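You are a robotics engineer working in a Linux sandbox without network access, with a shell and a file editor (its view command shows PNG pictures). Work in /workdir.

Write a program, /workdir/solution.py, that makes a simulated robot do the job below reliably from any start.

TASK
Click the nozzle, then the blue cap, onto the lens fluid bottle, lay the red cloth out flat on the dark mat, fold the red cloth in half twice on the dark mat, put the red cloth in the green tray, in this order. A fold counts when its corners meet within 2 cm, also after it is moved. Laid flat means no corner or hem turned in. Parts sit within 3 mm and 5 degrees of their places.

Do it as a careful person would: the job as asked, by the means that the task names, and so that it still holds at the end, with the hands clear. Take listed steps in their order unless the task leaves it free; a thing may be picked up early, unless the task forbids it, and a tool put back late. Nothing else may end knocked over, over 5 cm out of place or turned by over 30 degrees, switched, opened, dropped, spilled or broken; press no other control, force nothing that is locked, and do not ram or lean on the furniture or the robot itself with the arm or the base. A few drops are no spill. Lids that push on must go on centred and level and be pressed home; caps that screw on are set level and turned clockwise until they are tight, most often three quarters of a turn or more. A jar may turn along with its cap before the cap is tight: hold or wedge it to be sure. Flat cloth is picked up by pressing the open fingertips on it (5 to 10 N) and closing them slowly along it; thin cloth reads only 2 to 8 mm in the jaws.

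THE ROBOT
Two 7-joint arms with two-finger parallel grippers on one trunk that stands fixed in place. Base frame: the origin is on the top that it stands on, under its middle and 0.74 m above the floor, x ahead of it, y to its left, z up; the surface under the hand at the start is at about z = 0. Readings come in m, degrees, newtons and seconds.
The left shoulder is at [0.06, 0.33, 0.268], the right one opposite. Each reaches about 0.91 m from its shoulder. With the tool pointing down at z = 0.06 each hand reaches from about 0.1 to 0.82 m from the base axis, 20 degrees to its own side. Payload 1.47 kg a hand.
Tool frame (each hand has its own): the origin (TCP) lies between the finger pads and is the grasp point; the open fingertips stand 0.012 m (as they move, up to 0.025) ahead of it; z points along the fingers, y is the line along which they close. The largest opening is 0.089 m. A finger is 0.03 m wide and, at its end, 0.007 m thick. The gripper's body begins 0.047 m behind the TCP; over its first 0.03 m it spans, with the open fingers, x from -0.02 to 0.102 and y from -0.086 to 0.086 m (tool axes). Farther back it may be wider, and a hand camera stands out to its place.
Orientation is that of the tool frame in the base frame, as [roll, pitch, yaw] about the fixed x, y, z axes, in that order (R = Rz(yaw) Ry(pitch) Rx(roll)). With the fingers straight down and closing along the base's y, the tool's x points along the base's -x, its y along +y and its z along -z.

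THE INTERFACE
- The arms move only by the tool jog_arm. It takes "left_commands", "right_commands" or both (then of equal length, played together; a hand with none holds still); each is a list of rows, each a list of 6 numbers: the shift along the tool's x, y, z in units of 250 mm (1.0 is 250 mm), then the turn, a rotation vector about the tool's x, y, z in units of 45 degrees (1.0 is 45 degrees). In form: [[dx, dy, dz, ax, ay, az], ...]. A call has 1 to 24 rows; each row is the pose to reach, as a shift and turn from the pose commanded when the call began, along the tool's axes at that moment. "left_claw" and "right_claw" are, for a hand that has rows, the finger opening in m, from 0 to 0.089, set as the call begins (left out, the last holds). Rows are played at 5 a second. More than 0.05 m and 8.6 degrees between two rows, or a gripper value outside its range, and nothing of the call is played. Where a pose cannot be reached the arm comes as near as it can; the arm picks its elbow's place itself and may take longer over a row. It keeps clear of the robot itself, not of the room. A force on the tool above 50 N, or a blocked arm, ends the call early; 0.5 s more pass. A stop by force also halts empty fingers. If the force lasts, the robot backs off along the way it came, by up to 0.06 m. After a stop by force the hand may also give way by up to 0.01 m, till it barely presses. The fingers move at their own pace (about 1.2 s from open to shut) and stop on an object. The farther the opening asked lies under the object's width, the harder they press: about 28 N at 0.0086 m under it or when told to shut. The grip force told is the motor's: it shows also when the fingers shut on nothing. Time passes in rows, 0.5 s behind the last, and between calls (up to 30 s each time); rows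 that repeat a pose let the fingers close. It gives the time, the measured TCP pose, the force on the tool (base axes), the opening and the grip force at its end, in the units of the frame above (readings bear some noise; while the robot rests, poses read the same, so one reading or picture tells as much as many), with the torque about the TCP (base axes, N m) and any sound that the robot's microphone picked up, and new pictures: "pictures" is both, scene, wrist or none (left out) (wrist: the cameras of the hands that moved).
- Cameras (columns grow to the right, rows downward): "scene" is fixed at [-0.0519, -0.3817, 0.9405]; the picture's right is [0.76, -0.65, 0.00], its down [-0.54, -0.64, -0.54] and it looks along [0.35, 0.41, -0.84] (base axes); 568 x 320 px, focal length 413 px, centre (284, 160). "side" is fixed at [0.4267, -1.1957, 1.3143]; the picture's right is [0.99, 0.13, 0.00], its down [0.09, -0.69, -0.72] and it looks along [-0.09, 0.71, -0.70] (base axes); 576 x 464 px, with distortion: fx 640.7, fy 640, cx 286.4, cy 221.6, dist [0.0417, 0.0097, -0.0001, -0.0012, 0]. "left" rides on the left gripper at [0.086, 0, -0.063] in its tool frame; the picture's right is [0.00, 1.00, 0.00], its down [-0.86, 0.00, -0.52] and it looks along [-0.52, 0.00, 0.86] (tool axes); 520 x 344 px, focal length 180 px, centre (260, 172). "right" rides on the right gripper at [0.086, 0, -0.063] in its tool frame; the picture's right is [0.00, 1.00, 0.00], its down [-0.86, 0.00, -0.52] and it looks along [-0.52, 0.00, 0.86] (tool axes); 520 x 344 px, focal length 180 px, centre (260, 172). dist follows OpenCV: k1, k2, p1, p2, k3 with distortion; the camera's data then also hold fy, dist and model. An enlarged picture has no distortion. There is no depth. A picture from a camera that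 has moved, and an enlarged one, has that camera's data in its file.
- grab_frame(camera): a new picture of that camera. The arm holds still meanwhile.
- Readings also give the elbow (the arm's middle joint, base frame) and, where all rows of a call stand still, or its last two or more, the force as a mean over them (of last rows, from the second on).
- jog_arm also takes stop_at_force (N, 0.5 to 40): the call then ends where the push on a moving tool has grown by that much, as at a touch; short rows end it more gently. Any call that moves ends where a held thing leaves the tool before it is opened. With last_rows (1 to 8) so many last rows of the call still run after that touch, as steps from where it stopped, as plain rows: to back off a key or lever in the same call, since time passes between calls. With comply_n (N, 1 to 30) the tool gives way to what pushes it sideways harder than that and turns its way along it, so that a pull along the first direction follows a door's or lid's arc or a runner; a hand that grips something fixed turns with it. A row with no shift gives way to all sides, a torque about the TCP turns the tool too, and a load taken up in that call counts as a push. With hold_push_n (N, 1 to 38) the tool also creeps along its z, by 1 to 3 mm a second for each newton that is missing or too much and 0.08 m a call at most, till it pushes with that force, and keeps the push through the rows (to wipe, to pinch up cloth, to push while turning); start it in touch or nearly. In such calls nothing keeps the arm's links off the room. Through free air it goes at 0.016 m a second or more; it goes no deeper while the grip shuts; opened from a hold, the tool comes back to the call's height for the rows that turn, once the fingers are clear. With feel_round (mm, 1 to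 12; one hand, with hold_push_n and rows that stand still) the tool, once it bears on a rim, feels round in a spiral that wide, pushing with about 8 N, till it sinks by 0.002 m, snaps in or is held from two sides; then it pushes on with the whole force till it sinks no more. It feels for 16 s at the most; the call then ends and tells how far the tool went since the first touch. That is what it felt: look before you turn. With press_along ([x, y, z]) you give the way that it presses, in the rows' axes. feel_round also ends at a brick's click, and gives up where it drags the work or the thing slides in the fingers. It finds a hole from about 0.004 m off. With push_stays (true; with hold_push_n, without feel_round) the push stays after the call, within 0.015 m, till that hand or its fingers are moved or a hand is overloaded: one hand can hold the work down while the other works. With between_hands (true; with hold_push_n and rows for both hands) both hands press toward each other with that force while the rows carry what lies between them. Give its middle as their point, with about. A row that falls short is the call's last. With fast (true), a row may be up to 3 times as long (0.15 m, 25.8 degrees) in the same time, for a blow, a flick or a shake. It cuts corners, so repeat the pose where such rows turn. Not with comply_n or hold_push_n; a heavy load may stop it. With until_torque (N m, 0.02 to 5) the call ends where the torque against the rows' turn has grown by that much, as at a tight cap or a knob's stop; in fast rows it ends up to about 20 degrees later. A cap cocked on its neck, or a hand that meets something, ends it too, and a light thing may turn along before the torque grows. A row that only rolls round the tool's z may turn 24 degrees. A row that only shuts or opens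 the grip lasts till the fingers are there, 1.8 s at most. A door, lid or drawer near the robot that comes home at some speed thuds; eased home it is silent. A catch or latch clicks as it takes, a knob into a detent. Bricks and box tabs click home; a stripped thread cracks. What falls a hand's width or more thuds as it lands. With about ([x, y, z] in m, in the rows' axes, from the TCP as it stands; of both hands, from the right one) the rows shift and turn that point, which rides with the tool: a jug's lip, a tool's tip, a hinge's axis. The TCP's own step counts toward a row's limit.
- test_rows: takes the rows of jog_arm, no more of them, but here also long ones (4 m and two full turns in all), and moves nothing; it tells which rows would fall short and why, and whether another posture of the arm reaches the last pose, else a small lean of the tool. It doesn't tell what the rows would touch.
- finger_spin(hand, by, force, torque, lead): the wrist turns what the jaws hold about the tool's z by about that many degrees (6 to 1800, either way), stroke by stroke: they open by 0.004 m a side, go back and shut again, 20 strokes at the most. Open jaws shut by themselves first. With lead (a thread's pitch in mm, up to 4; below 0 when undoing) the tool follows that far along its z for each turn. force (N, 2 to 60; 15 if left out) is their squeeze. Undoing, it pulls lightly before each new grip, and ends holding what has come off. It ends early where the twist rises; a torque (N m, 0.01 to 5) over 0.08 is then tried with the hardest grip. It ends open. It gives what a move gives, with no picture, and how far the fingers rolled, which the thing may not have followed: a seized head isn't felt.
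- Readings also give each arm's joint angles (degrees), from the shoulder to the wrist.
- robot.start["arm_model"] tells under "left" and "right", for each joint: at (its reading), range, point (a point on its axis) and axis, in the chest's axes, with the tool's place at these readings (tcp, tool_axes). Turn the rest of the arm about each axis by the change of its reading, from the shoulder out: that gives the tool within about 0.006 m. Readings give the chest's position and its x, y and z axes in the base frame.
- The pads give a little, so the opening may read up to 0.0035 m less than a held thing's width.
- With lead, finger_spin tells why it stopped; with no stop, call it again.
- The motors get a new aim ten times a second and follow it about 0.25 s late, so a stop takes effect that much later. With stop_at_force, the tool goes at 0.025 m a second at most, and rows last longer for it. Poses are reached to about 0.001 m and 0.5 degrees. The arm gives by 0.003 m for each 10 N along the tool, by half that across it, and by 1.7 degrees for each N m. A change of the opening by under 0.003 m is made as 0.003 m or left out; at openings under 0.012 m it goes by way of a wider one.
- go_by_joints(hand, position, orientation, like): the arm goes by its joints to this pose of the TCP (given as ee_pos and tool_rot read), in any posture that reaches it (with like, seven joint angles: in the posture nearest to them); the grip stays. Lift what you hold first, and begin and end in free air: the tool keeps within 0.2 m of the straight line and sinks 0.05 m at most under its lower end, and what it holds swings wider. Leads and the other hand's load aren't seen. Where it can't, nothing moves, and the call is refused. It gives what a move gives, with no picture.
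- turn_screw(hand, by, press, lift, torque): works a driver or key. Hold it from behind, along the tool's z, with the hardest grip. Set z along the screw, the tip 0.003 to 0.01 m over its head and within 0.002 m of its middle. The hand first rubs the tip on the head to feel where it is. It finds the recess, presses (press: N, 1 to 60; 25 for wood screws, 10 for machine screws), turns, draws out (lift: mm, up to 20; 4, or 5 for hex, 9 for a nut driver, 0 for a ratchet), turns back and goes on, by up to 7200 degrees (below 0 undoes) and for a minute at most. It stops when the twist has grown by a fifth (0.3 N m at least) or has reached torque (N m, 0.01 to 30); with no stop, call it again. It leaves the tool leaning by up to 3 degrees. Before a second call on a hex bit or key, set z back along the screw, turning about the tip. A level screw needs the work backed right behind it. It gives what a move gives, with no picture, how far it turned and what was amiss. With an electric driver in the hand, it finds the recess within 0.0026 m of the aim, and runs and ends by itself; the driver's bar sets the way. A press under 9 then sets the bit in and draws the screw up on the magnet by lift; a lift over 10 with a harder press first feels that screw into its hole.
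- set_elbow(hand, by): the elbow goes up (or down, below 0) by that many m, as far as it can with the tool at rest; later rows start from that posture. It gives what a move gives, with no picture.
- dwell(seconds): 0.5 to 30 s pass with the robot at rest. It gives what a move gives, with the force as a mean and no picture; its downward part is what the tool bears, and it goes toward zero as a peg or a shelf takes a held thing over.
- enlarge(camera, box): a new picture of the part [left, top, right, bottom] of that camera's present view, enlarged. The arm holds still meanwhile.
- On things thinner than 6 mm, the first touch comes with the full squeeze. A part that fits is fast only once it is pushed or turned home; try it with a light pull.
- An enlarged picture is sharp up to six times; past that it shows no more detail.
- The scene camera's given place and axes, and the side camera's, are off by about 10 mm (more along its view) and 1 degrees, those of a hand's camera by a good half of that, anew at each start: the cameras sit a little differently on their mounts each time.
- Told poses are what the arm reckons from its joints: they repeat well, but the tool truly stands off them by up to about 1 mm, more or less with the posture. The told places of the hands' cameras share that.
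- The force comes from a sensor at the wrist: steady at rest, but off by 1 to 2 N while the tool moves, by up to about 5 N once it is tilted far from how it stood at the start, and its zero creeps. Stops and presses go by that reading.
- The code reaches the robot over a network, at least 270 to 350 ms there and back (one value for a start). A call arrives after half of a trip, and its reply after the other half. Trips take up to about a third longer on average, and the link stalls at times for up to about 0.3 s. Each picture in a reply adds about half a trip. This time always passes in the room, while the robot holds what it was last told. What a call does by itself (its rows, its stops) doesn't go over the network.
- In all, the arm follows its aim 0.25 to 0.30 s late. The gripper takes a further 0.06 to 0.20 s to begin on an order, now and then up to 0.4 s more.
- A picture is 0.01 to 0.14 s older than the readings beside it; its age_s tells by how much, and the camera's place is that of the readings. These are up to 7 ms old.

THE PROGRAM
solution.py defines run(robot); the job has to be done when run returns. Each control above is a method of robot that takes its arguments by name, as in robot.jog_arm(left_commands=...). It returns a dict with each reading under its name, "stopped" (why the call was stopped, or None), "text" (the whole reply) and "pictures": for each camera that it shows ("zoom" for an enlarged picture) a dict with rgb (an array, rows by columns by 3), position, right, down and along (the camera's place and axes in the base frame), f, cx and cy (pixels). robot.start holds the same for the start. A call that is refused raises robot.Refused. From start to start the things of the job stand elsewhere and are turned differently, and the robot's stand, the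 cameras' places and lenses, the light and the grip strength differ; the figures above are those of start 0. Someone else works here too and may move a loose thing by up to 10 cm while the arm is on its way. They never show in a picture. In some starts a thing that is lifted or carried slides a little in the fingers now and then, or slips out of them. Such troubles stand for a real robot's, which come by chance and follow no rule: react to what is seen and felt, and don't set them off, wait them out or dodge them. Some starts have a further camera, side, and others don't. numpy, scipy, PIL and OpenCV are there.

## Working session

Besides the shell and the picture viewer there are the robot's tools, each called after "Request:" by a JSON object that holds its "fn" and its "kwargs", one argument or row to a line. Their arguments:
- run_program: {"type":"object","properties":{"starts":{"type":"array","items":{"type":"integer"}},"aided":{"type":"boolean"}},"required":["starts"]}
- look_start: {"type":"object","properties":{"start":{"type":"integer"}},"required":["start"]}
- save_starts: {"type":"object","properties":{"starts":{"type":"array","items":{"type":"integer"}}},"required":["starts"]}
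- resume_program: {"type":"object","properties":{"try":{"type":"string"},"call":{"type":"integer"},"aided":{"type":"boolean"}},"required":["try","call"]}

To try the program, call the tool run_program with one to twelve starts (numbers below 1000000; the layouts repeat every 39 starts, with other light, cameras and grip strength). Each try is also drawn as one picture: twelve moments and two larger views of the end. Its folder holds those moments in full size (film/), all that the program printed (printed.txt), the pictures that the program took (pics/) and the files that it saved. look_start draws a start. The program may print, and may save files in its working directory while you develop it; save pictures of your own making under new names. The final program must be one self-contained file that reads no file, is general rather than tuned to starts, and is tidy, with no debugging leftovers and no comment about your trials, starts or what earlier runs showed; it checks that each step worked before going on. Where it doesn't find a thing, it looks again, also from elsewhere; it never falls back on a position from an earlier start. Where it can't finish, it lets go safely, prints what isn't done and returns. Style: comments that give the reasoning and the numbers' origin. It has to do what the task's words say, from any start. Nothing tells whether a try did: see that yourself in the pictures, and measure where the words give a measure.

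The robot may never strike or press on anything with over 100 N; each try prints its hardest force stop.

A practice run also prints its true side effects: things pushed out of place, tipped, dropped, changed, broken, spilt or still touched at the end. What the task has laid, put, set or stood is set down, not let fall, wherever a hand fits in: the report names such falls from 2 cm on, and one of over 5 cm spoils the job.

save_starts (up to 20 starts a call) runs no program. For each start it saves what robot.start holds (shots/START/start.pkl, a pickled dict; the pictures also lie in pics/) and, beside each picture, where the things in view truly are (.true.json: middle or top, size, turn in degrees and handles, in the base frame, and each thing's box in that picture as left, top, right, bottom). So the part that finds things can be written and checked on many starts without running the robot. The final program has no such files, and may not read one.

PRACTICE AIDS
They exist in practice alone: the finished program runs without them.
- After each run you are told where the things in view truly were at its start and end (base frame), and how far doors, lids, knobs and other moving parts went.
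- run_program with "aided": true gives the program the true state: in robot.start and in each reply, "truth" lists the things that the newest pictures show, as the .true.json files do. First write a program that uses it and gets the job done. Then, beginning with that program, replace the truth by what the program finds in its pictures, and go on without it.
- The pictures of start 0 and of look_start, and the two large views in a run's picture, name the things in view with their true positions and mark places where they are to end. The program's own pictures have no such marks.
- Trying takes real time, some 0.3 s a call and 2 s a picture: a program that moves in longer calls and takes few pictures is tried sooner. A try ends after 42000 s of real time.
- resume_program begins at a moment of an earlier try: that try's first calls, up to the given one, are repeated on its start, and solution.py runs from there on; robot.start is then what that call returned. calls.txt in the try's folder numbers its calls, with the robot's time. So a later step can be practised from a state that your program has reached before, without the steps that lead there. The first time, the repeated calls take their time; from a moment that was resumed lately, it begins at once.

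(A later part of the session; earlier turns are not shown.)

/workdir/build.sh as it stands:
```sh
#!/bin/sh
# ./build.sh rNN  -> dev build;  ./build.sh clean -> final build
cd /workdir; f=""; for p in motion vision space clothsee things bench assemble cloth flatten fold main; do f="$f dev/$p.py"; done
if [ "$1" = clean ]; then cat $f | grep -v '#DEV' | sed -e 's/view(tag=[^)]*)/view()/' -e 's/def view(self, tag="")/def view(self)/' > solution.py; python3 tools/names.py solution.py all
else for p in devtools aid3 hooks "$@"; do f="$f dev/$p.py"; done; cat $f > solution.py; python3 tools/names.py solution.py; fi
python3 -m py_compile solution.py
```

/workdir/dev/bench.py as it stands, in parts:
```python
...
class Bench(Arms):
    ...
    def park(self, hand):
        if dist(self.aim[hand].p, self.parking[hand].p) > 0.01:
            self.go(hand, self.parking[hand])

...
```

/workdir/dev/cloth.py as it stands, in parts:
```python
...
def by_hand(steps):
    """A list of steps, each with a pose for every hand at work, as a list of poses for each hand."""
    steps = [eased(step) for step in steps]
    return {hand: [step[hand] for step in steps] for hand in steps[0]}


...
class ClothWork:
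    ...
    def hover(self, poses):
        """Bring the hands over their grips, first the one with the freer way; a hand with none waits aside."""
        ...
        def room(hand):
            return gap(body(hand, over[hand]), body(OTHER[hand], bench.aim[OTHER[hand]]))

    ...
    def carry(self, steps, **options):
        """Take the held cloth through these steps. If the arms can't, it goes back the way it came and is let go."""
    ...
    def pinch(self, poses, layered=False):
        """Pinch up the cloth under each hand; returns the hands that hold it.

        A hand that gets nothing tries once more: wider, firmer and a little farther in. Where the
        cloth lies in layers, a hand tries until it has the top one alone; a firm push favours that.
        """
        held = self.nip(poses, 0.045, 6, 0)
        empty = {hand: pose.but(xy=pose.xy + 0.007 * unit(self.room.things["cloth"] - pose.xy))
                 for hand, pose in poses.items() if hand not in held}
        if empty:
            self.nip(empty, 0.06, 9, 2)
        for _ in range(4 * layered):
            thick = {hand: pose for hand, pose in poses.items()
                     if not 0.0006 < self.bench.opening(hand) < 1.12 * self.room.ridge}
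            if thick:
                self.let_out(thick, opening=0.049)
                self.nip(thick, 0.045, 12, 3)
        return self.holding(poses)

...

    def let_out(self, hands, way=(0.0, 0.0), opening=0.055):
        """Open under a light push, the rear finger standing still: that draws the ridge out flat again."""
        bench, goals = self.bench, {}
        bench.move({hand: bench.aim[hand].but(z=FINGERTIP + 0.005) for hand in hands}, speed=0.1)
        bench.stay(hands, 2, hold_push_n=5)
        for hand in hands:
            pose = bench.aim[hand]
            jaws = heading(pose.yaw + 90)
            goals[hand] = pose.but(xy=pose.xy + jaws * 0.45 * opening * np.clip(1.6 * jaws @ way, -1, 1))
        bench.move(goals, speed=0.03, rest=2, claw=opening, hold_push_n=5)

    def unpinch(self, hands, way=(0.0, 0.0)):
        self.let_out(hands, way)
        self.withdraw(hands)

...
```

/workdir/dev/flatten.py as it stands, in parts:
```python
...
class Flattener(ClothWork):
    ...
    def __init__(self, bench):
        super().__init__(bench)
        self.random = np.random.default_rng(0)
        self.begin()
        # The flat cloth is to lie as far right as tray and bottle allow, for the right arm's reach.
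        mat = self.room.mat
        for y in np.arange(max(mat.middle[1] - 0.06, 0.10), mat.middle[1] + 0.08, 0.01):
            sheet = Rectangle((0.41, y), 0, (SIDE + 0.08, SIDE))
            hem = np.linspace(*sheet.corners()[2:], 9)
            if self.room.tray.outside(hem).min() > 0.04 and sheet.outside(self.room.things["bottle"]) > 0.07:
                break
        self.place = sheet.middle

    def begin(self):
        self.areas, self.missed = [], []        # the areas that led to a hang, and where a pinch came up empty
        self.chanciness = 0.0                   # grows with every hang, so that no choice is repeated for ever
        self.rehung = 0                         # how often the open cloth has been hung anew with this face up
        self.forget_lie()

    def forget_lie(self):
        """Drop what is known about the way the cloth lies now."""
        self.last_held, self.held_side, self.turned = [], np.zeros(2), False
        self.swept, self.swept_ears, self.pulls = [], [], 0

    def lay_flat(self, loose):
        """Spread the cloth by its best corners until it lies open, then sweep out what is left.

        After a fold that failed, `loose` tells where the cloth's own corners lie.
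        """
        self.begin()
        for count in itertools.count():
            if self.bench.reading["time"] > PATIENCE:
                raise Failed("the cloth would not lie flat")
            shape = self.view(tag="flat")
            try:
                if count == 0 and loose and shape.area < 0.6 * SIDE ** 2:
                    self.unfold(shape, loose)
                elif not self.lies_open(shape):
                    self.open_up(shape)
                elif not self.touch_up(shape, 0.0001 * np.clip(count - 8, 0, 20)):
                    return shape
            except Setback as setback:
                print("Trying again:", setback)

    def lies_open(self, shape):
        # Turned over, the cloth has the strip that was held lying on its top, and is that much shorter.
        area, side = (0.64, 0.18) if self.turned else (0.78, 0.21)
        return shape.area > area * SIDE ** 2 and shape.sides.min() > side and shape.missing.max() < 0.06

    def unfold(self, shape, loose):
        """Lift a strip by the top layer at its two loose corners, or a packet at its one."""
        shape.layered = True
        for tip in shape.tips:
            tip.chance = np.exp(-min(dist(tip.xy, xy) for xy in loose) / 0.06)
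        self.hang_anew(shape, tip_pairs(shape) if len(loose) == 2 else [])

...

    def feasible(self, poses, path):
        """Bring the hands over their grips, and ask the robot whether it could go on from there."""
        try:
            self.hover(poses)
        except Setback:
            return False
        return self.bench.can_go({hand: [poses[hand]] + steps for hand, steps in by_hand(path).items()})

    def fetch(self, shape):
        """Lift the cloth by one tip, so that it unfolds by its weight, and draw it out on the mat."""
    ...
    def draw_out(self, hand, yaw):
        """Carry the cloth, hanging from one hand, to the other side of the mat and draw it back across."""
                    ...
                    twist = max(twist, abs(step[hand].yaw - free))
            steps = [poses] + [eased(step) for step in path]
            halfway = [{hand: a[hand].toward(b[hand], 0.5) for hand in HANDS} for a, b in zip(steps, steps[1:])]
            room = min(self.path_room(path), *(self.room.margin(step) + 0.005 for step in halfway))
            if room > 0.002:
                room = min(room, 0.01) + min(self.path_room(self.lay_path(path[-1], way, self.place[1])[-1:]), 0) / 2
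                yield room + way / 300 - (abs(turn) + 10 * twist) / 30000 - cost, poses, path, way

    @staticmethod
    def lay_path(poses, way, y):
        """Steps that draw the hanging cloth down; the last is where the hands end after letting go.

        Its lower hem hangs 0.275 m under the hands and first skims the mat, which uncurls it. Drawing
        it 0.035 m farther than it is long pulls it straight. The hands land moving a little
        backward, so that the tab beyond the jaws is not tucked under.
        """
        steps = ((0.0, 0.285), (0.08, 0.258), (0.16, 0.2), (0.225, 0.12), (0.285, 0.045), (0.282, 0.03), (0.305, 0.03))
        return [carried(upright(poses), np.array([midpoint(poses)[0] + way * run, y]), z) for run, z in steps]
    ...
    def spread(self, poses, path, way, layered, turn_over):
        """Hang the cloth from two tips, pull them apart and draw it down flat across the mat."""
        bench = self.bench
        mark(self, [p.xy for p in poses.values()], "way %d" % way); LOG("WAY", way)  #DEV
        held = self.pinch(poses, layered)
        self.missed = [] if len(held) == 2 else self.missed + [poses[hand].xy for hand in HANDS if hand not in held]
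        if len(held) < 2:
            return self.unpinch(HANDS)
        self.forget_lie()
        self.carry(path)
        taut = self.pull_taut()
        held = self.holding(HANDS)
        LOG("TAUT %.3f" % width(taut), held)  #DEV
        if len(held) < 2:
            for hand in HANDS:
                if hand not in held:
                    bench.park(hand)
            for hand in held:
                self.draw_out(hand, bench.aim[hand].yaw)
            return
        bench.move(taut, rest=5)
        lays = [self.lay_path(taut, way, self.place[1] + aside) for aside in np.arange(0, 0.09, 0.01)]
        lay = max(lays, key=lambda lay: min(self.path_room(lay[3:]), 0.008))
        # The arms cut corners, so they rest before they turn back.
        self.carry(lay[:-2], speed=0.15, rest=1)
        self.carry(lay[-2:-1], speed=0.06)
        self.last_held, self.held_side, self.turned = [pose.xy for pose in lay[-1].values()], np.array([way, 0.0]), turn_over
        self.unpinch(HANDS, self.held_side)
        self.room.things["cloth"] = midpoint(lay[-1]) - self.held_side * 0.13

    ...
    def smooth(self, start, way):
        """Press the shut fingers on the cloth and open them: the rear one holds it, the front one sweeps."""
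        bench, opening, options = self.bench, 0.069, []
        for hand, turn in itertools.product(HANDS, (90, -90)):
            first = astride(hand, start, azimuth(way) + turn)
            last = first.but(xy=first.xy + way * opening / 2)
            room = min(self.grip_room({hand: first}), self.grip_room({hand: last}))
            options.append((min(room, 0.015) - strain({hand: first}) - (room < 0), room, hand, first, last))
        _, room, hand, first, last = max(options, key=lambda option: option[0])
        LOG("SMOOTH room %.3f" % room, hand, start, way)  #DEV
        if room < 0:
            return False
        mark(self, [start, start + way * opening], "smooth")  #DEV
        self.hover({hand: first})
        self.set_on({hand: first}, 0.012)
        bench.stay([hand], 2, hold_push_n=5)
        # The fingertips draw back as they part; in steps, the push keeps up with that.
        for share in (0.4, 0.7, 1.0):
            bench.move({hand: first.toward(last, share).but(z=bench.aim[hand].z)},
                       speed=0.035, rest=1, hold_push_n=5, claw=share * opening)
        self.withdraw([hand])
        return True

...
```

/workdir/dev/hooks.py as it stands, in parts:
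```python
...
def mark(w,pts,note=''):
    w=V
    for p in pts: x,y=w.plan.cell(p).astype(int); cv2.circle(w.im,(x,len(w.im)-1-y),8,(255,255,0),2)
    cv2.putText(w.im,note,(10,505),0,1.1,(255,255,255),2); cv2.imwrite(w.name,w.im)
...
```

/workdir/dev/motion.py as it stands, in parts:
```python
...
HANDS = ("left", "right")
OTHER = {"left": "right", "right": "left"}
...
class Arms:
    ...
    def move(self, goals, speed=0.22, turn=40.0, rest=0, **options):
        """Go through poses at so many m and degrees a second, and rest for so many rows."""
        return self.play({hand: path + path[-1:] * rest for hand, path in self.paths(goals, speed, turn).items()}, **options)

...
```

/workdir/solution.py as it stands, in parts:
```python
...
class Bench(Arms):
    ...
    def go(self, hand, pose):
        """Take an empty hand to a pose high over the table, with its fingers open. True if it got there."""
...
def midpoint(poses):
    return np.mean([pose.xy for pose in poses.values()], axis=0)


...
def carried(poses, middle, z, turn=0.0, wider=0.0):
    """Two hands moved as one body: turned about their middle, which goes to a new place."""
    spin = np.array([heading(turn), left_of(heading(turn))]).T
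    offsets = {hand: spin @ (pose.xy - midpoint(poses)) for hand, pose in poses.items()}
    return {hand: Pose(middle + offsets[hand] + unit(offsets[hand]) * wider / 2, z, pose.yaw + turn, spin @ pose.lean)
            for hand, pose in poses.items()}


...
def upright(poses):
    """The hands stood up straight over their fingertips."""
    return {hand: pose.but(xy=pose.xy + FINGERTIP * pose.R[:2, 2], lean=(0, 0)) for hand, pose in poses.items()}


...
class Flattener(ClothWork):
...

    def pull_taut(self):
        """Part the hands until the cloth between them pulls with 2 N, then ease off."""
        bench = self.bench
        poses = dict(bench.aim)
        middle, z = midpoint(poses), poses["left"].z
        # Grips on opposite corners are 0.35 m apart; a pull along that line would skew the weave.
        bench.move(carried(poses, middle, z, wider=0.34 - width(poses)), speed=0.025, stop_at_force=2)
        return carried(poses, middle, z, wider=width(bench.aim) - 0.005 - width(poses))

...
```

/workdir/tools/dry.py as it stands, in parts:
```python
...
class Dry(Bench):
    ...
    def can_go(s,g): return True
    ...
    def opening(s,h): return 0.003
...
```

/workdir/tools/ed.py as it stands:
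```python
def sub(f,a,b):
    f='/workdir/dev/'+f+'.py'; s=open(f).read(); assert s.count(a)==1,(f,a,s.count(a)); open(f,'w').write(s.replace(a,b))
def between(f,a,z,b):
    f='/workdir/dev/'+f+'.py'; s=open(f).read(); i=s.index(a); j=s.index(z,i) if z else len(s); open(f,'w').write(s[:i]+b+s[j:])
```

```bash
cd /workdir; python3 - <<'EOF'
exec(open('/workdir/tools/ed.py').read())
# 5
sub('flatten','''        self.begin()
        for count in itertools.count():
''','''        self.begin()
        setbacks = 0
        for count in itertools.count():
''')
sub('flatten','''                    self.unfold(shape, loose)
                elif not self.lies_open(shape):
''','''                    self.unfold(shape, loose)
                elif setbacks % 4 == 3:
                    # Three moves in a row have gone amiss where the cloth lies now.
                    self.fetch(shape)
                elif not self.lies_open(shape):
''')
sub('flatten','''                    return shape
            except Setback as setback:
                print("Trying again:", setback)
''','''                    return shape
                setbacks = 0
            except Setback as setback:
                print("Trying again:", setback)
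                setbacks += 1
''')
sub('flatten','''    def feasible(self, poses, path):
        """Bring the hands over their grips, and ask the robot whether it could go on from there."""
        try:
            self.hover(poses)
        except Setback:
            return False
        return self.bench.can_go({hand: [poses[hand]] + steps for hand, steps in by_hand(path).items()})
''','''    def get_over(self, poses):
        try:
            self.hover(poses)
        except Setback:
            return False
        return True

    def feasible(self, poses, path):
        """Bring the hands over their grips, and ask the robot whether it could go on from there."""
        return self.get_over(poses) and self.bench.can_go({hand: [poses[hand]] + steps for hand, steps in by_hand(path).items()})
''')
sub('flatten','''        if room < 0:
            return False
        mark(self, [start, start + way * opening], "smooth")  #DEV
        self.hover({hand: first})
''','''        if room < 0 or not self.get_over({hand: first}):
            return False
        mark(self, [start, start + way * opening], "smooth")  #DEV
''')
sub('flatten','''        if room < 0:
            return False
        mark(self, [start, end], "sweep")  #DEV
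        self.hover(poses)
''','''        if room < 0 or not self.get_over(poses):
            return False
        mark(self, [start, end], "sweep")  #DEV
''')
# 7
sub('flatten','''        if len(held) < 2:
            return self.unpinch(HANDS)
        self.forget_lie()
        self.carry(path)
''','''        if len(held) < 2:
            return self.unpinch(HANDS)
        self.forget_lie()
        single = [hand for hand in HANDS if self.holds_one_layer(hand)]
        if layered and len(single) == 1:
            # Two hands would only lay the fold down as it is; hung from one layer, it falls open.
            self.unpinch([OTHER[single[0]]])
            return self.go_on_alone(single)
        self.carry(path)
''')
sub('flatten','''        if len(held) < 2:
            for hand in HANDS:
                if hand not in held:
                    bench.park(hand)
            for hand in held:
                self.draw_out(hand, bench.aim[hand].yaw)
            return
        bench.move(taut, rest=5)
''','''        if len(held) < 2:
            return self.go_on_alone(held)
        bench.move(taut, rest=5)
''')
sub('flatten','''    @staticmethod
    def faults(shape, inset):''','''    def go_on_alone(self, held):
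        """Send the empty hands aside, and draw the cloth out with the one that still holds it."""
        for hand in HANDS:
            if hand not in held:
                self.bench.park(hand)
        for hand in held:
            self.draw_out(hand, self.bench.aim[hand].yaw)

    @staticmethod
    def faults(shape, inset):''')
sub('cloth','''            thick = {hand: pose for hand, pose in poses.items()
                     if not 0.0006 < self.bench.opening(hand) < 1.12 * self.room.ridge}
''','''            thick = {hand: pose for hand, pose in poses.items() if not self.holds_one_layer(hand)}
''')
sub('cloth','''    def let_out(self, hands,''','''    def holds_one_layer(self, hand):
        return 0.0006 < self.bench.opening(hand) < 1.12 * self.room.ridge

    def let_out(self, hands,''')
EOF
grep -n "lay_path\|hang = " dev/flatten.py; cat dev/space.py; ls tools; cat runs/090_start20/printed.txt | sort | uniq -c | sort -rn | head -5; grep -n "SWEEP" -A6 runs/090_start20/log.txt | tail -16 | cut -c1-330
```

```text
278:            hang = np.array([0.225 if way > 0 else self.room.mat.middle[0] + 0.18, self.place[1]])
296:                room = min(room, 0.01) + min(self.path_room(self.lay_path(path[-1], way, self.place[1])[-1:]), 0) / 2
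300:    def lay_path(poses, way, y):
340:        lays = [self.lay_path(taut, way, self.place[1] + aside) for aside in np.arange(0, 0.09, 0.01)]


def body(hand, pose):
    """Balls (x, y, z, radius) that cover the arm at this pose, with its elbow up.

    The hand's sizes are those told for the gripper and its camera; upper arm (0.298 m) and forearm
    (0.351 m) come from the arm model.
    """
    R, shoulder = pose.R, SHOULDER[hand]
    own = np.array([[0, 0, 0.005, 0.025], [0, 0.055, -0.055, 0.032], [0, -0.055, -0.055, 0.032],
                    [0.075, 0.025, -0.075, 0.035], [0.075, -0.025, -0.075, 0.035],
                    [0, 0, -0.09, 0.05], [0, 0, -0.14, 0.05], [0, 0, -0.19, 0.05], [0, 0, -0.25, 0.055]])
    flange = pose.p - 0.247 * R[:, 2] - shoulder
    wrist = flange - 0.076 * unit(flange - R[:, 2] * (flange @ R[:, 2]))
    span = np.linalg.norm(wrist)
    along = (0.298 ** 2 - 0.351 ** 2 + span ** 2) / (2 * span)
    up = unit(np.array([0, 0, span ** 2]) - wrist * wrist[2])
    elbow = wrist / span * along + up * np.sqrt(max(0.298 ** 2 - along ** 2, 0))
    links = np.vstack([np.linspace(wrist, elbow, 7), np.linspace(elbow, 0 * elbow, 6)[1:]]) + shoulder
    # The links are 0.12 m thick, and the robot keeps 0.04 m more away from its shoulders.
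    radii = np.r_[np.full(6, 0.06), np.linspace(0.06, 0.10, 6)]
    return np.vstack([np.c_[pose.p + own[:, :3] @ R.T, own[:, 3]], np.c_[links, radii]])


def gap(balls, others):
    between = np.linalg.norm(balls[:, None, :3] - others[None, :, :3], axis=2)
    return float((between - balls[:, None, 3] - others[None, :, 3]).min())


def post(xy, height, radius):
    return np.array([[xy[0], xy[1], z, radius] for z in np.arange(0, height + 0.001, radius)])


class Room:
    """What is known of the table: the mat, the tray and the places of the small things."""

    def __init__(self):
        self.mat = self.tray = None
        self.things = {}
        self.ridge = 0.0022     # what a ridge of one layer of cloth reads in the jaws, until the first fold tells

    def rim(self):
        """Balls that cover the tray's rim."""
        corners = self.tray.corners()
        points = np.linspace(corners, np.roll(corners, 1, axis=0), 12).reshape(-1, 2)
        return np.c_[points, np.full((len(points), 2), TRAY_HEIGHT / 2)]

    def before_wall(self, balls):
        """A wall stands 10 cm behind the mat, and further right a window sill juts out to 6 cm."""
        free = np.where(balls[:, 1] - balls[:, 3] < self.mat.middle[1] - 0.1, 0.055, 0.085)
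        return float((self.mat.middle[0] + self.mat.size[0] / 2 + free - balls[:, 0] - balls[:, 3]).min())

    def off_wall(self, hand, pose):
        """The pose, leant back about the fingertips as far as the arm's reach and the wall ask for."""
        for lean in range(0, 36, 3):
            leant = within_reach(hand, pose.but(lean=pose.lean + (lean, 0)))
            leant = leant.but(xy=pose.xy - FINGERTIP * (leant.R - pose.R)[:2, 2])
            if self.before_wall(body(hand, leant)) > 0.003:
                break
        return leant

    def arm_room(self, hand, pose):
        """How far, in m, an arm at this pose is from the ends of its joints, the wall and the robot's posts."""
        own = body(hand, pose)
        return min(0.645 - stretch(hand, pose), stretch(hand, pose) - 0.138,
                   (168 - abs(pose.yaw - arm_azimuth(hand, pose.xy))) / 1000, self.before_wall(own),
                   gap(own[:9], np.vstack([post((0, 0), 0.3, 0.035), post(SHOULDER[hand], 0.27, 0.065)])))

    def margin(self, poses):
        """The least room, in m, that hands at work on the cloth have at these poses; below 0 they can't be there."""
        balls = {hand: body(hand, pose) for hand, pose in poses.items()}
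        room = [gap(*balls.values())] if len(balls) == 2 else []
        for hand, pose in poses.items():
            room += [self.arm_room(hand, pose), arm_radius(hand, pose.xy) - 0.15,
                     gap(balls[hand], post(self.things["bottle"], 0.08, 0.026)) - 0.01]
            if pose.z < 0.055:
                room += [abs(self.tray.outside(pose.xy)) - 0.025, gap(balls[hand][1:9], self.rim())]
        return min(room)
after.py
armgap.py
c0.py
chain.py
chk.py
common.py
crop.py
drawn.py
dry.py
dry2.py
dry3.py
dry4.py
dry5.py
dry6.py
dry7.py
ears.py
ed.py
f1.py
f1b.py
f2.py
f2b.py
ff2.py
flatfeat.py
flow.py
good.py
grid.py
grips.py
lag.py
last.sh
lay.py
ld.py
mesh.py
mont.py
names.py
nips.py
par.py
phase.py
pinches.py
pk.py
pk2.py
plan.py
pre.py
prot.py
pz.py
seq.py
sheet.py
st.sh
steps.py
t_cal.py
t_cal2.py
t_m.py
t_mat.py
t_plan.py
tent.py
tips.py
top.py
trans.py
tries.py
vs.py
ways.py
wg.py
     14 Trying again: a hand could not get over the cloth
      1 t660
      1 Stopped: time. Not done: lay the cloth out flat; fold the cloth twice; put the cloth in the tray.
--
328:SWEEP room 0.015 left [0.2125 0.41  ] [0.2302 0.4857]
329-  #295 go_by_joints t621.4 real1585 {'hand': 'left'} | l n0 [0.2258, 0.4419, 0.2004] F[-1.2, -0.1, 0.0] w0.0888 g0.1 J[-34, -43, 1, 155, -1, 81, -46] 
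330-  #296 go_by_joints t624.4 real1587 {'hand': 'right'} | r n0 [0.1396, 0.0827, 0.2004] F[0.1, -0.5, -0.1] w0.0888 g0.1 J[77, -8, 2, 130, 0, 58, 92] 
331-  #297 jog_arm t629.4 real1591 {'stop_at_force': 15} | r n4 [0.1594, 0.1803, 0.1993] F[0.1, -0.1, -0.1] w0.0888 g0.0 J[75, 4, 4, 121, 0, 44, 92] right hand out of reach, approached as far as the arm can: row 3 (row 3: the arm would meet the other arm; short by 0.02 m and 2.0 degrees)
332-  #298 go_by_joints t630.6 real1592 {'hand': 'right'} | r n0 [0.14, 0.0824, 0.2] F[0.1, 0.1, 0.2] w0.0888 g0.0 J[74, -8, 4, 130, 1, 57, 92] 
333-  #299 go_by_joints t633.6 real1594 {'hand': 'right'} | r n0 [0.3293, -0.3804, 0.2996] F[0.3, -0.2, -0.2] w0.0888 g0.0 J[-10, -41, 0, 140, 0, 81, -10] 
334-  #300 go_by_joints t636.2 real1596 {'hand': 'left'} | l n0 [0.2483, 0.2769, 0.3377] F[-0.5, -0.2, -0.5] w0.0888 g0.1 J[28, -69, 0, 149, -10, 89, 38] 
--
337:SWEEP room 0.015 left [0.2124 0.4105] [0.23   0.4851]
338-  #303 go_by_joints t640.0 real1600 {'hand': 'left'} | l n0 [0.2253, 0.4427, 0.2003] F[-0.9, 0.1, 0.0] w0.0888 g0.0 J[-34, -43, 0, 155, -1, 81, -46] 
339-  #304 go_by_joints t643.1 real1602 {'hand': 'right'} | r n0 [0.1393, 0.0829, 0.2008] F[0.1, -0.4, -0.2] w0.0888 g0.1 J[75, -8, 4, 130, 0, 58, 92] 
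340-  #305 jog_arm t648.2 real1606 {'stop_at_force': 15} | r n4 [0.1593, 0.1803, 0.1994] F[0.1, -0.1, 0.0] w0.0888 g0.1 J[73, 4, 6, 121, 0, 44, 92] right hand out of reach, approached as far as the arm can: row 3 (row 3: the arm would meet the other arm; short by 0.02 m and 2.0 degrees)
341-  #306 go_by_joints t649.4 real1607 {'hand': 'right'} | r n0 [0.1403, 0.0822, 0.2] F[-0.1, 0.2, 0.1] w0.0888 g0.1 J[72, -8, 6, 130, 1, 57, 92] 
342-  #307 go_by_joints t652.4 real1609 {'hand': 'right'} | r n0 [0.3298, -0.3807, 0.3] F[-0.1, -0.2, 0.0] w0.0888 g0.1 J[-10, -41, 0, 140, 0, 81, -10] 
343-  #308 go_by_joints t655.0 real1610 {'hand': 'left'} | l n0 [0.2476, 0.2768, 0.3375] F[-0.1, -0.4, -0.3] w0.0888 g0.0 J[28, -69, 0, 149, -10, 89, 38] 
```

```bash
cd /workdir; python3 - <<'EOF'
exec(open('/workdir/tools/ed.py').read())
between('flatten','''    @staticmethod
    def lay_path(poses, way, y):''','''    def pull_taut''','''    def lay_path(self, poses, way, y):
        """Steps that draw the hanging cloth down; the last is where the hands end after letting go.

        Its lower hem hangs 0.275 m under the hands and first skims the mat, which uncurls it. Drawing it up
        to 0.04 m farther than it is long, as the mat allows, pulls pleats out. The hands land moving a little
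        backward, so that the tab beyond the jaws is not tucked under.
        """
        far = min(self.room.mat.middle[0] - 0.06, 0.315)
        steps = ((0.0, 0.283), (0.06, 0.258), (0.125, 0.2), ((0.125 + far) / 2, 0.12), (far, 0.045), (far - 0.003, 0.03), (far + 0.02, 0.03))
        return [carried(upright(poses), np.array([midpoint(poses)[0] + way * run, y]), z) for run, z in steps]

''')
sub('flatten','self.room.mat.middle[0] + 0.18,','self.room.mat.middle[0] + 0.19,')
EOF
./build.sh clean; cp solution.py clean_v2.py; wc solution.py; cat dev/devtools.py dev/aid3.py | head -90
```

```text
  2425  16153 129919 solution.py

# ---------------------------------------------------------------- dev only
import time, json, pickle, traceback
np.set_printoptions(precision=4, suppress=True, linewidth=200)
_LOG=open('log.txt','w'); _T0=time.time()
def LOG(*a): print(*a,file=_LOG,flush=True)
def extra(r):
    return ' / '.join(l for l in r['text'].split('\n') if not l.startswith(('time','left_','right_','chest')) and 'joints allow' not in l)
class Spy:
    """wraps robot: logs each call, keeps truth"""
    def __init__(s,robot):
        s._r=robot; s.start=robot.start; s.Refused=robot.Refused; s.truth={}; s.n=0; s._t(robot.start)
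    def _t(s,r):
        for t in r.get('truth') or []: s.truth[t['name']]=t
    def __getattr__(s,name):
        f=getattr(s._r,name)
        def g(**kw):
            r=f(**kw); s._t(r); s.n+=1
            if name in ('jog_arm','go_by_joints','dwell','set_elbow'):
                hs=[h for h in HANDS if h+'_commands' in kw or kw.get('hand')==h] or HANDS
                o={k:v for k,v in kw.items() if not k.endswith('commands') and k not in ('like','orientation','position')}
                LOG(f"  #{s.n} {name} t{r['time']} real{time.time()-_T0:.0f}",o,*[f"| {h[0]} n{len(kw.get(h+'_commands',[]))} {r[h+'_ee_pos']} F{r[h+'_contact_force']} w{r[h+'_grip_width']} g{r[h+'_grasp_force']} J{[round(j) for j in r[h+'_joint angles']]}" for h in hs],extra(r)[:260])
            return r
        return g
def truecloth(a,tag=''):
    a.note(a.robot.grab_frame(camera='scene')) if 'red cloth' not in a.robot.truth or tag!='nopic' else None
    t=a.robot.truth['red cloth']; LOG(tag,'CLOTH',t['own_corners'],'open',t['lies_open'],'top',t['top_z']); return np.array(t['own_corners'])
def project(pic,P):
    d=np.asarray(P,float)-pic['position']; z=d@pic['along']
    return np.stack([pic['cx']+pic['f']*(d@pic['right'])/z, pic['cy']+pic['f']*(d@pic['down'])/z],-1)
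def snap(a,cam,P=None,zoom=1,name=None):
    pic=a.note(a.robot.grab_frame(camera=cam))['pictures'][cam]
    if P is not None:
        u,v=project(pic,P); H,W=pic['rgb'].shape[:2]; w,h=W/zoom,H/zoom
        l=np.clip(u-w/2,0,W-w); t=np.clip(v-h/2,0,H-h)
        pic=a.robot.enlarge(camera=cam,box=[int(l),int(t),int(l+w),int(t+h)])['pictures']['zoom']
    if name: cv2.imwrite(f'v_{name}.png',pic['rgb'][:,:,::-1])
    return pic
def variant(robot):
    return int(abs(robot.start['right_ee_pos'][0]*1e4+robot.start['left_ee_pos'][1]*1e4))

NAMES={'bottle':'lens fluid bottle','nozzle':'white dropper nozzle','blue cap':'blue dropper cap'}
def tr(b,name):
    t=b.robot.truth.get(name); return t and (t['centre'],t['yaw'],t['tilt'])
SEEN=[]; DROPS={}
def saw(w,part,tag,close,sight):
    b=w.bench; t=b.robot.truth.get(NAMES[part.name]); n=len(SEEN); foot,share,axis=sight.foot,sight.share,sight.axis
    c=foot+axis*(0.037 if part.name=='bottle' else part.height/2)
    e=(c-t['centre'])*1000 if t else np.zeros(3); R=b.measured('right').R
    LOG('SAW',n,part.name,tag,'z%.2f'%close.position[2],'share %.2f %.2f'%(share,sight.score),'err',e.round(1),'axis',round(np.degrees(np.arccos(axis[2]))),round(azimuth(axis)),'true',t and t['tilt'])
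    SEEN.append(dict(part=part.name,tag=tag,pic=close.data,mount=b.mounts['right'],truth=t,foot=foot,axis=axis,pose=(b.measured('right').p,R)))
    im=np.ascontiguousarray(close.rgb[:,:,::-1])
    for p in part.silhouette(close,foot,axis)[0][::3]: cv2.circle(im,tuple(np.rint(p).astype(int).tolist()),1,(0,0,255),-1)
    cv2.imwrite(f'a_{n:03d}{tag}{share:.2f}.jpg',im)
def check(w,tag):
    b=w.bench; T=b.robot.truth
    if not T: LOG('CHECK',tag,'snaps',b.snaps); return
    b.note(b.robot.grab_frame(camera='right'))
    B=np.array(T[NAMES['bottle']]['centre'])*(1,1,0)
    LOG('CHECK',tag,'snaps',b.snaps,'B',B[:2],T[NAMES['bottle']]['tilt'],*[(((T[NAMES[n]]['centre']-B)*1000).round().tolist(),T[NAMES[n]]['tilt']) for n in ('nozzle','blue cap') if NAMES[n] in T])
def drop(w,part):
    """test only: let the part fall on the way"""
    if not DROPS.get(part.name): return
    DROPS[part.name]-=1; b=w.bench; rs=np.random.RandomState(variant(b.robot)+DROPS[part.name]+len(part.name)); a=b.aim['right']
    B=b.room.things['bottle']; xy=B+unit(np.array([.27,.03])-B)*.1
    b.move({'right':within_reach('right',a.but(xy=xy,z=.14,lean=heading(a.yaw)*rs.uniform(25,50)))}); b.stay(['right'],claw=.045); LOG('DROPPED')
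def peek(w,tag,hand='right'):
    if ORDER[1]!=2: return
    b=w.bench; pic=b.picture(hand); pose=b.measured(hand)
    box=pose.p+np.array(list(itertools.product((0.015,),(-0.055,0.055),(-0.012,0.075))))@pose.R.T
    z=b.close_up(hand,pic,box,0); PEEK[0]+=1; cv2.imwrite(f'p_{PEEK[0]:03d}_{tag}.jpg',z.rgb[:,:,::-1])
    DATA.append(dict(tag='peek_'+tag,n=PEEK[0],pic=z.data,mount=b.mounts[hand],truth=b.robot.truth['red cloth'],pose=(pose.p,pose.R)))
PEEK=[0]
```

```bash
cd /workdir; grep -l "CHECK DONE" runs/*/log.txt | sed 's/runs\///; s/\/log.txt//' | awk -F'_start' '{print $2%39, $1}' | sort -n | awk '{a[$1]=a[$1]" "$2} END{for(k in a) print k":"a[k]}' | sort -n | tr '\n' ';'; echo; printf 'UNTIL=900; ASSEMBLE=True\n' > dev/r44.py; ./build.sh r44; cat dev/assemble.py
```

```text
0: 035 036;1: 037 044;2: 035 036;5: 037 044;6: 037;7: 036;8: 037 044;9: 044;10: 037 044;13: 037 044;15: 035 036 037 044;16: 036;17: 037 044;20: 037 044;21: 035 036;24: 044;27: 037 044;29: 036;30: 035;31: 035 036 037 044;35: 035 036;


def leaning(point, yaw, lean, in_tool=(0, 0, 0.021)):
    """The pose, its fingers leant toward the camera's side, that brings a point of the tool to `point`.

    The usual point lies between the pads, 4 mm behind the fingertips.
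    """
    pose = Pose(point, point[2], yaw, heading(yaw) * lean)
    p = pose.p - pose.R @ in_tool
    return pose.but(xy=p, z=p[2])


class Assembler:
    """Clicks the nozzle and the cap onto the bottle, with the right hand."""

    HAND = "right"
    LEANS = (0, -10, 10, -16, 16, -22, -28)     # close to its shoulder the arm can't point straight down
    FLATTEST = 68                               # leant further, the wrist would meet the table
    JAWS = 0.045                                # leaves 9 mm to each side of a part
    # Heights of a part's foot on the bottle: where it first bears, and where it sits once it has clicked.
    BEARS, SEAT = {NOZZLE: 0.073, CAP: 0.080}, {NOZZLE: 0.066, CAP: 0.078}

    def __init__(self, bench):
        self.bench, self.room = bench, bench.room
        self.bottle, self.loose = BOTTLE, [NOZZLE, CAP]
        self.axes = {part.name: UP for part in (BOTTLE, NOZZLE, CAP)}
        self.heap, self.snaps, self.blocked = np.zeros((0, 4)), 0, []

    def zoom(self, picture, part, foot, spare):
        """An enlarged picture of the place of a part."""
        reach = part.radius + spare
        box = np.asarray(foot) + list(itertools.product((-reach, reach), (-reach, reach), (0, part.height)))
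        return self.bench.close_up(self.HAND, picture, box, 0)

    def recognise(self, part, picture, xy):
        """Look closely for a part near xy; if it is there, note its place and its axis."""
        if not picture.shows(picture.project((*xy, 0)), 10):
            return False
        close = self.zoom(picture, part, (*xy, 0), 0.018)
        sight = part.find(close, xy, 0.012)
        saw(self, part, "find", close, sight)  #DEV
        # The white bottle shows less of an edge than the small parts, in glare or against its own shadow.
        if sight.share < (0.8 if part in self.loose else 0.58):
            return False
        axis, waist = sight.axis, sight.foot + part.rim / 2 * sight.axis
        if part is CAP:
            # Its outline is the same either way round; only an end that faces the camera tells.
            facing = axis @ unit(close.position - waist)
            if abs(facing) > 0.35:
                axis = axis * np.sign(facing) * (-1 if part.is_open(close, waist, axis * np.sign(facing)) else 1)
            elif axis @ self.axes[part.name] < 0:
                axis = -axis
        self.room.things[part.name], self.axes[part.name] = waist[:2], axis
        return True

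    def locate(self, part):
        """Find a part from high over the table, from one viewpoint after another."""
        last = [self.room.things[part.name]] if part.name in self.room.things else []
        views = [xy + (0.04, 0.02) for xy in last] + [(0.27, -0.1), (0.19, -0.17), (0.2, 0.06), (0.42, -0.2),
                                                      (0.3, -0.33), (0.42, 0.1), (0.35, 0.25), (0.27, -0.1)]
        for count, xy in enumerate(views):
            picture = self.bench.look(self.HAND, xy, 0.36, arm_azimuth(self.HAND, xy) - 15 * (count % 3))
            for spot in ([] if count else last) + spot_part(picture, part, self.room.mat)[:3]:
                if self.recognise(part, picture, spot):
                    return self.note_cloth(picture, spot)
        raise Failed(f"the {part.name} is nowhere in sight")

    def note_cloth(self, picture, around):
        """Cover the crumpled cloth near a place with balls; it lies up to 55 mm high."""
        shape, balls = find_cloth(picture, self.room.mat, around, 0.2, 0.003, 0.015), []
        if shape is not None:
            for xy in shape.plan.place(np.argwhere(shape.mask[::3, ::3])[:, ::-1] * 3):
                radius = np.clip(shape.depth(xy), 0.002, 0.028)
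                balls.append([*xy, radius, radius])
        self.heap = np.reshape(balls, (-1, 4))

    def clearance(self, pose, spared):
        """The least room that the arm has at this pose and over it, with all but one part in its way."""
        things = [self.room.rim(), self.heap]
        for part in [self.bottle, *self.loose]:
            if part is not spared:
                things.append(post(self.room.things[part.name], part.height, part.radius))
        pads = np.array(list(itertools.product((-0.008, 0.008), np.array([-1, 1]) * (self.JAWS / 2 + 0.005), (0.016, 0.0, -0.02))))
        fingers = np.c_[pose.p + pads @ pose.R.T, 0.008 + 0.2 * (0.016 - pads[:, 2])]
        return min(self.room.arm_room(self.HAND, pose), self.room.arm_room(self.HAND, pose.but(z=0.16)),
                   gap(np.vstack([fingers, body(self.HAND, pose)[1:]]), np.vstack(things)))

    def stance(self, point, lean, spared, turns=range(-150, 151, 10), **how):
        """(room, pose) for the turn of the wrist that leaves the most room at a point."""
        poses = [leaning(point, arm_azimuth(self.HAND, point) + turn, lean, **how) for turn in turns]
        rooms = [min(self.clearance(pose, spared), 0.02) - abs(turn) / 20000
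                 - 0.01 * sum(dist(pose.xy, bad.xy) < 0.03 and abs(pose.yaw - bad.yaw) < 25 for bad in self.blocked)
                 for pose, turn in zip(poses, turns)]
        return max(rooms), poses[int(np.argmax(rooms))]

    def plan(self, part):
        """Poses for the part's place on the table and on the bottle; their lean is the same, so it stays upright."""
        options = []
        for lean in self.LEANS:
            # The fingertips stay 5 to 8 mm over the part's foot, clear of what it goes onto.
            z = (0.009 if part is NOZZLE else 0.012) + abs(lean) / 8000
            (a, grip), (b, seat) = (self.stance((*self.room.things[thing.name], foot + z), lean, thing)
                                    for thing, foot in ((part, 0), (self.bottle, self.BEARS[part])))
            options.append((min(a, b, 0.006) - abs(lean) / 10000, grip, seat))
            if options[-1][0] > 0.005:
                break
        room, grip, seat = max(options, key=lambda option: option[0])
        LOG("PLAN %.3f" % room, grip.p, round(grip.yaw), grip.lean, seat.p, round(seat.yaw))  #DEV
        return grip, seat

    def centre_on(self, part, pose, z):
        """Hover over a part until it is seen twice at the same place; returns the pose shifted onto it, or None.

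        The camera then stands alike to every part, so what error its mount still has cancels out.
        """
        axis = self.axes[part.name]
        for count in range(4):
            known = self.room.things[part.name]
            self.bench.move({self.HAND: pose.but(z=z)}, speed=0.15, rest=2)
            if not self.recognise(part, self.bench.picture(self.HAND), known) or self.axes[part.name] @ axis < 0.96:
                return None
            shift = self.room.things[part.name] - known
            pose = pose.but(xy=pose.xy + shift)
            if count and np.linalg.norm(shift) < 0.0015:
                return pose
        return None

    def settle(self, pose):
        """Go to a pose, and take out the millimetre by which the arm may miss it."""
        bench = self.bench
        if bench.move({self.HAND: pose}, speed=0.1, rest=2, stop_at_force=8):
            bench.shift([self.HAND], pose.xy - bench.measured(self.HAND).xy, rest=1)
            return True
        self.blocked.append(pose)
        return False

    def holds(self, part):
        return abs(self.bench.opening(self.HAND) - 2 * part.radius + 0.001) < 0.004

    def let_go(self):
        self.bench.stay([self.HAND], claw=self.JAWS)
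        self.bench.move({self.HAND: self.bench.aim[self.HAND].but(z=0.165)}, speed=0.12)

    def grasp(self, part, grip):
        """Close the jaws on a part on the table; returns the pose in which that was done, or None."""
        self.bench.go(self.HAND, grip.but(z=CLEAR))
        self.bench.stay([self.HAND], claw=self.JAWS)
        grip = self.centre_on(part, grip, 0.13)
        if grip is not None and self.settle(grip):
            self.bench.stay([self.HAND], claw=0.0)
            if self.holds(part):
                return grip
        return self.let_go()

    def put_down(self, pose):
        """Carry what is held over to this pose, lower it till it touches, and let go."""
        bench = self.bench
        bench.move({self.HAND: [bench.aim[self.HAND].but(z=0.16), pose.but(z=0.16)]}, speed=0.15)
        if bench.move({self.HAND: pose.but(z=pose.z + 0.012)}, stop_at_force=6):
            bench.move({self.HAND: pose.but(z=pose.z - 0.01)}, speed=0.008, stop_at_force=3)
        self.let_go()

    def stand_up(self, part):
        """Take a fallen part across its axis, tip it toward upright, and set it down on the empty mat. True if taken.

        The hand can tip it by some 95 degrees, and within 35 of upright it drops onto its foot. So a cap
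        that is upside down is first laid on its side, and a part in a tight place is only moved.
        """
        xy, axis = self.room.things[part.name], self.axes[part.name]
        tilt = np.degrees(np.arccos(axis[2]))
        needed, options = 90 if tilt > 170 else tilt, []
        for way in range(0, 360, 30) if tilt > 170 else (0, 180):
            for lean in range(-25, 26, 5):
                # The lower corner of the fingertips comes to 2 mm over the table.
                z = 0.002 + 0.0035 + (0.011 + 0.008 * (lean < 0)) * np.sin(np.radians(abs(lean)))
                grip = leaning((*xy, max(z, 0.009)), wrist_yaw(self.HAND, xy, azimuth(axis) + way), lean, (-0.004, 0, 0.0215))
                turn = min(needed, self.FLATTEST - lean)
                turn = turn if needed - turn < 35 and (way == 0 or tilt > 170) else 0
                options.append((min(self.clearance(grip, part), 0.002) + (turn - abs(lean) / 2) / 20000, grip, lean + turn, turn))
        room, grip, lean, turn = max(options, key=lambda option: option[0])
        # Leant this far, the hand has to point across the arm's way, or the wrist would sink to the table.
        places = self.room.mat.middle + list(itertools.product((0.06, 0.0), (-0.15, -0.08, 0)))
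        spare, down = max((self.stance((*place, 0.012), lean, part, (-110, -90, -70, 70, 90, 110)) for place in places),
                          key=lambda option: option[0])
        LOG("STAND", round(tilt), room, grip.p, round(grip.yaw), lean, turn, spare, down.p, round(down.yaw))  #DEV
        if self.grasp(part, grip) is None:
            return False
        over = down.but(z=0.16, lean=(0, 0))
        self.bench.move({self.HAND: [grip.but(z=0.16), within_reach(self.HAND, over)]}, speed=0.15)
        if self.holds(part):
            self.put_down(down)
            self.room.things[part.name] = (down.p + down.R @ (0, 0, 0.021))[:2]
            self.axes[part.name] = down.R @ grip.R.T @ axis
        check(self, "stood")  #DEV
        self.bench.move({self.HAND: within_reach(self.HAND, self.bench.aim[self.HAND].but(z=CLEAR, lean=(0, 0)))})
        return True

    def held_at(self, part, foot_in_tool, depths=(0,)):
        """Where in the tool's frame the camera sees the held part's foot."""
        pose = self.bench.measured(self.HAND)
        expected = pose.p + pose.R @ foot_in_tool
        close = self.zoom(self.bench.picture(self.HAND), part, expected, 0.008)
        ray = unit(expected - close.position)
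        sight = max((part.match(close, expected + ray * depth, 0.008) for depth in depths), key=lambda sight: sight.score)
        saw(self, part, "held", close, sight)  #DEV
        return pose.R.T @ (sight.foot - pose.p)

    def bear_on(self, pose, slack):
        """Lower the hand till it meets something; returns how far over the pose's height that is."""
        bench = self.bench
        if self.settle(pose.but(z=pose.z + 0.02)):
            aim = bench.aim[self.HAND]
            # The touch alone makes the arm sag outward by 0.7 mm.
            aim = aim.but(xy=aim.xy - 0.0007 * heading(arm_azimuth(self.HAND, aim.xy)))
            bench.move({self.HAND: aim.but(z=pose.z - slack)}, speed=0.012, stop_at_force=3)
            bench.aim[self.HAND] = aim.but(z=bench.aim[self.HAND].z)
        return bench.aim[self.HAND].z - pose.z

    def push(self, most, travel):
        """Push straight down in small steps, till a snap, a force or a travel is reached; then ease off.

        Under load the arm sags outward by 0.17 mm a newton, which would tip the part and drag the bottle.
        So each step aims inward by what is to come, and by what the last one has shown.
        """
        bench, hand, step = self.bench, self.HAND, 0.0012
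        first, aim, snaps = bench.measured(hand), bench.aim[hand], bench.snaps
        unloaded, zero, progress = aim, bench.force(hand), []
        for _ in range(40):
            now, force = bench.measured(hand), bench.force(hand) - zero
            # Each step brings its travel or 2 N more; if four bring neither, the arm is at the end of a joint.
            progress.append((first.z - now.z) / step + force[2] / 2)
            stalled = len(progress) > 5 and progress[-1] < progress[-5] + 1
            if bench.snaps > snaps or force[2] > most or now.z < first.z - travel or stalled:
                break
            # Sideways it gives by half as much.
            sag = now.xy - 0.00015 * force[:2] - first.xy
            aim = aim.but(xy=aim.xy - sag - heading(arm_azimuth(hand, aim.xy)) * 0.5 * step, z=aim.z - step)
            if not bench.play({hand: [aim]}):
                break
        lowest = bench.measured(hand).z
        bench.play({hand: [unloaded.but(z=lowest + 0.0003)] * 2})
        bench.aim[hand] = bench.measured(hand)
        return lowest

    def put_on(self, part, grip, seat):
        """Take the part from the table and push it onto the bottle. True if it was left there."""
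        grip = self.grasp(part, grip)
        if grip is None:
            return False
        # The jaws have centred the part between them, so where it is seen sideways is the camera's error.
        # That near, its error in depth shows too.
        seen = self.held_at(part, grip.R.T @ ((*self.room.things[part.name], 0) - grip.p), np.arange(-2, 3) * 0.003)
        high = seat.z + 0.05
        self.bench.move({self.HAND: [grip.but(z=high), seat.but(z=high)]}, speed=0.15)
        drop(self, part)  #DEV
        seat = self.centre_on(self.bottle, seat, high) if self.holds(part) else None
        if seat is not None and dist(self.held_at(part, seen), seen) < 0.0015:
            over = self.bear_on(seat.but(xy=seat.xy - seat.R[:2, 1] * seen[1]), 0.006)
            check(self, "bears %.4f" % over)  #DEV
            if self.holds(part) and -0.005 < over < 0.008:
                # Beyond some 25 N the part slides in the pads.
                self.push(22, over + 0.009)
                check(self, "pushed")  #DEV
                self.let_go()
                return True
        if self.holds(part):
            self.put_down(grip)
        else:
            self.let_go()
        return False

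    def press_home(self, part):
        """Feel how far over its seat the part is; unless it has clicked home, press harder than any click needs.

        On the nozzle the fingertips stand to both sides of the spout's step; on the cap they are shut.
        """
        bench, hand, xy = self.bench, self.HAND, self.room.things["bottle"]
        stances = ((*self.stance((*xy, self.BEARS[NOZZLE] + 0.009), lean, self.bottle), lean) for lean in self.LEANS)
        _, pose, lean = max(stances, key=lambda stance: min(stance[0], 0.006) - abs(stance[2]) / 10000)
        # A leaning hand presses with the lower corner of its fingertips.
        pose = leaning((*xy, self.SEAT[part] + part.profile[2, 0]), pose.yaw, lean, (-0.013 * np.sign(lean), 0, FINGERTIP))
        bench.move({hand: pose.but(z=0.165)}, speed=0.15, claw=self.JAWS)
        pose = self.centre_on(self.bottle.carrying(part, self.SEAT[part]), pose, 0.165)
        if pose is None:
            return None
        bench.stay([hand], claw=0.021 if part is NOZZLE else 0.0)
        over = self.bear_on(pose, 0.004)
        check(self, "top %.4f" % over)  #DEV
        if -0.0025 < over < 0.015 and (over > 0.0015 or bench.snaps == self.snaps):
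            if part is NOZZLE:
                # Nearer to the step, the fingertips can't slide off the skirt's edge.
                bench.stay([hand], claw=0.0165)
            over = self.push(39, over + 0.003) + 0.0007 - pose.z
            check(self, "pressed %.4f" % over)  #DEV
        self.let_go()
        return over

    def take_off(self, part, grip, seat):
        """Lift a jammed part off the bottle and put it back on the table. True if it came off."""
        bench, hand = self.bench, self.HAND
        seat = seat.but(xy=self.room.things["bottle"] - seat.R[:2, 2] * 0.021)
        bench.move({hand: seat.but(z=0.165)}, speed=0.15, rest=3)
        unloaded = bench.force(hand)[2]
        if self.settle(seat):
            bench.stay([hand], claw=0.0)
            bench.shift([hand], up=0.016, speed=0.03, rest=3)
            LOG("TAKEOFF", bench.force(hand)[2] - unloaded)  #DEV
            # The full bottle weighs about 1 N, a small part next to nothing.
            if self.holds(part) and bench.force(hand)[2] > unloaded - 0.5:
                self.put_down(grip)
                return True
            bench.shift([hand], up=-0.018, speed=0.008, stop_at_force=3)
        self.let_go()
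        return False

    def secure(self, part, grip, seat):
        """Press the part till it has clicked and sits at its height. False if it is not on the bottle any more."""
        for count in range(1, 10):
            over = self.press_home(part)
            if over is None:
                self.locate(self.bottle)
            elif over < -0.0025:
                return False
            elif over < 0.0025 and (self.bench.snaps > self.snaps or count >= 3):
                # Pressed three times with more than any click needs, it has clicked unheard.
                return True
            if count % 3 == 0 and (over is None or self.take_off(part, grip, seat)):
                return False
        raise Failed(f"the {part.name} is stuck on the bottle short of its seat")

    def fit(self, part):
        """Click one part onto the bottle."""
        for _ in range(20):
            for thing in (self.bottle, *self.loose[::-1]):
                self.locate(thing)
            if self.axes[part.name][2] < 0.9:
                # The view from near by may correct how the part lies, which asks for another grip.
                any(self.axes[part.name][2] > 0.9 or self.stand_up(part) for _ in range(3))
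                continue
            self.snaps = self.bench.snaps
            poses = self.plan(part)
            if self.put_on(part, *poses) and self.secure(part, *poses):
                self.bottle = self.bottle.carrying(part, self.SEAT[part])
                self.loose.remove(part)
                del self.room.things[part.name]
                return
        raise Failed(f"the {part.name} would not click onto the bottle")
```

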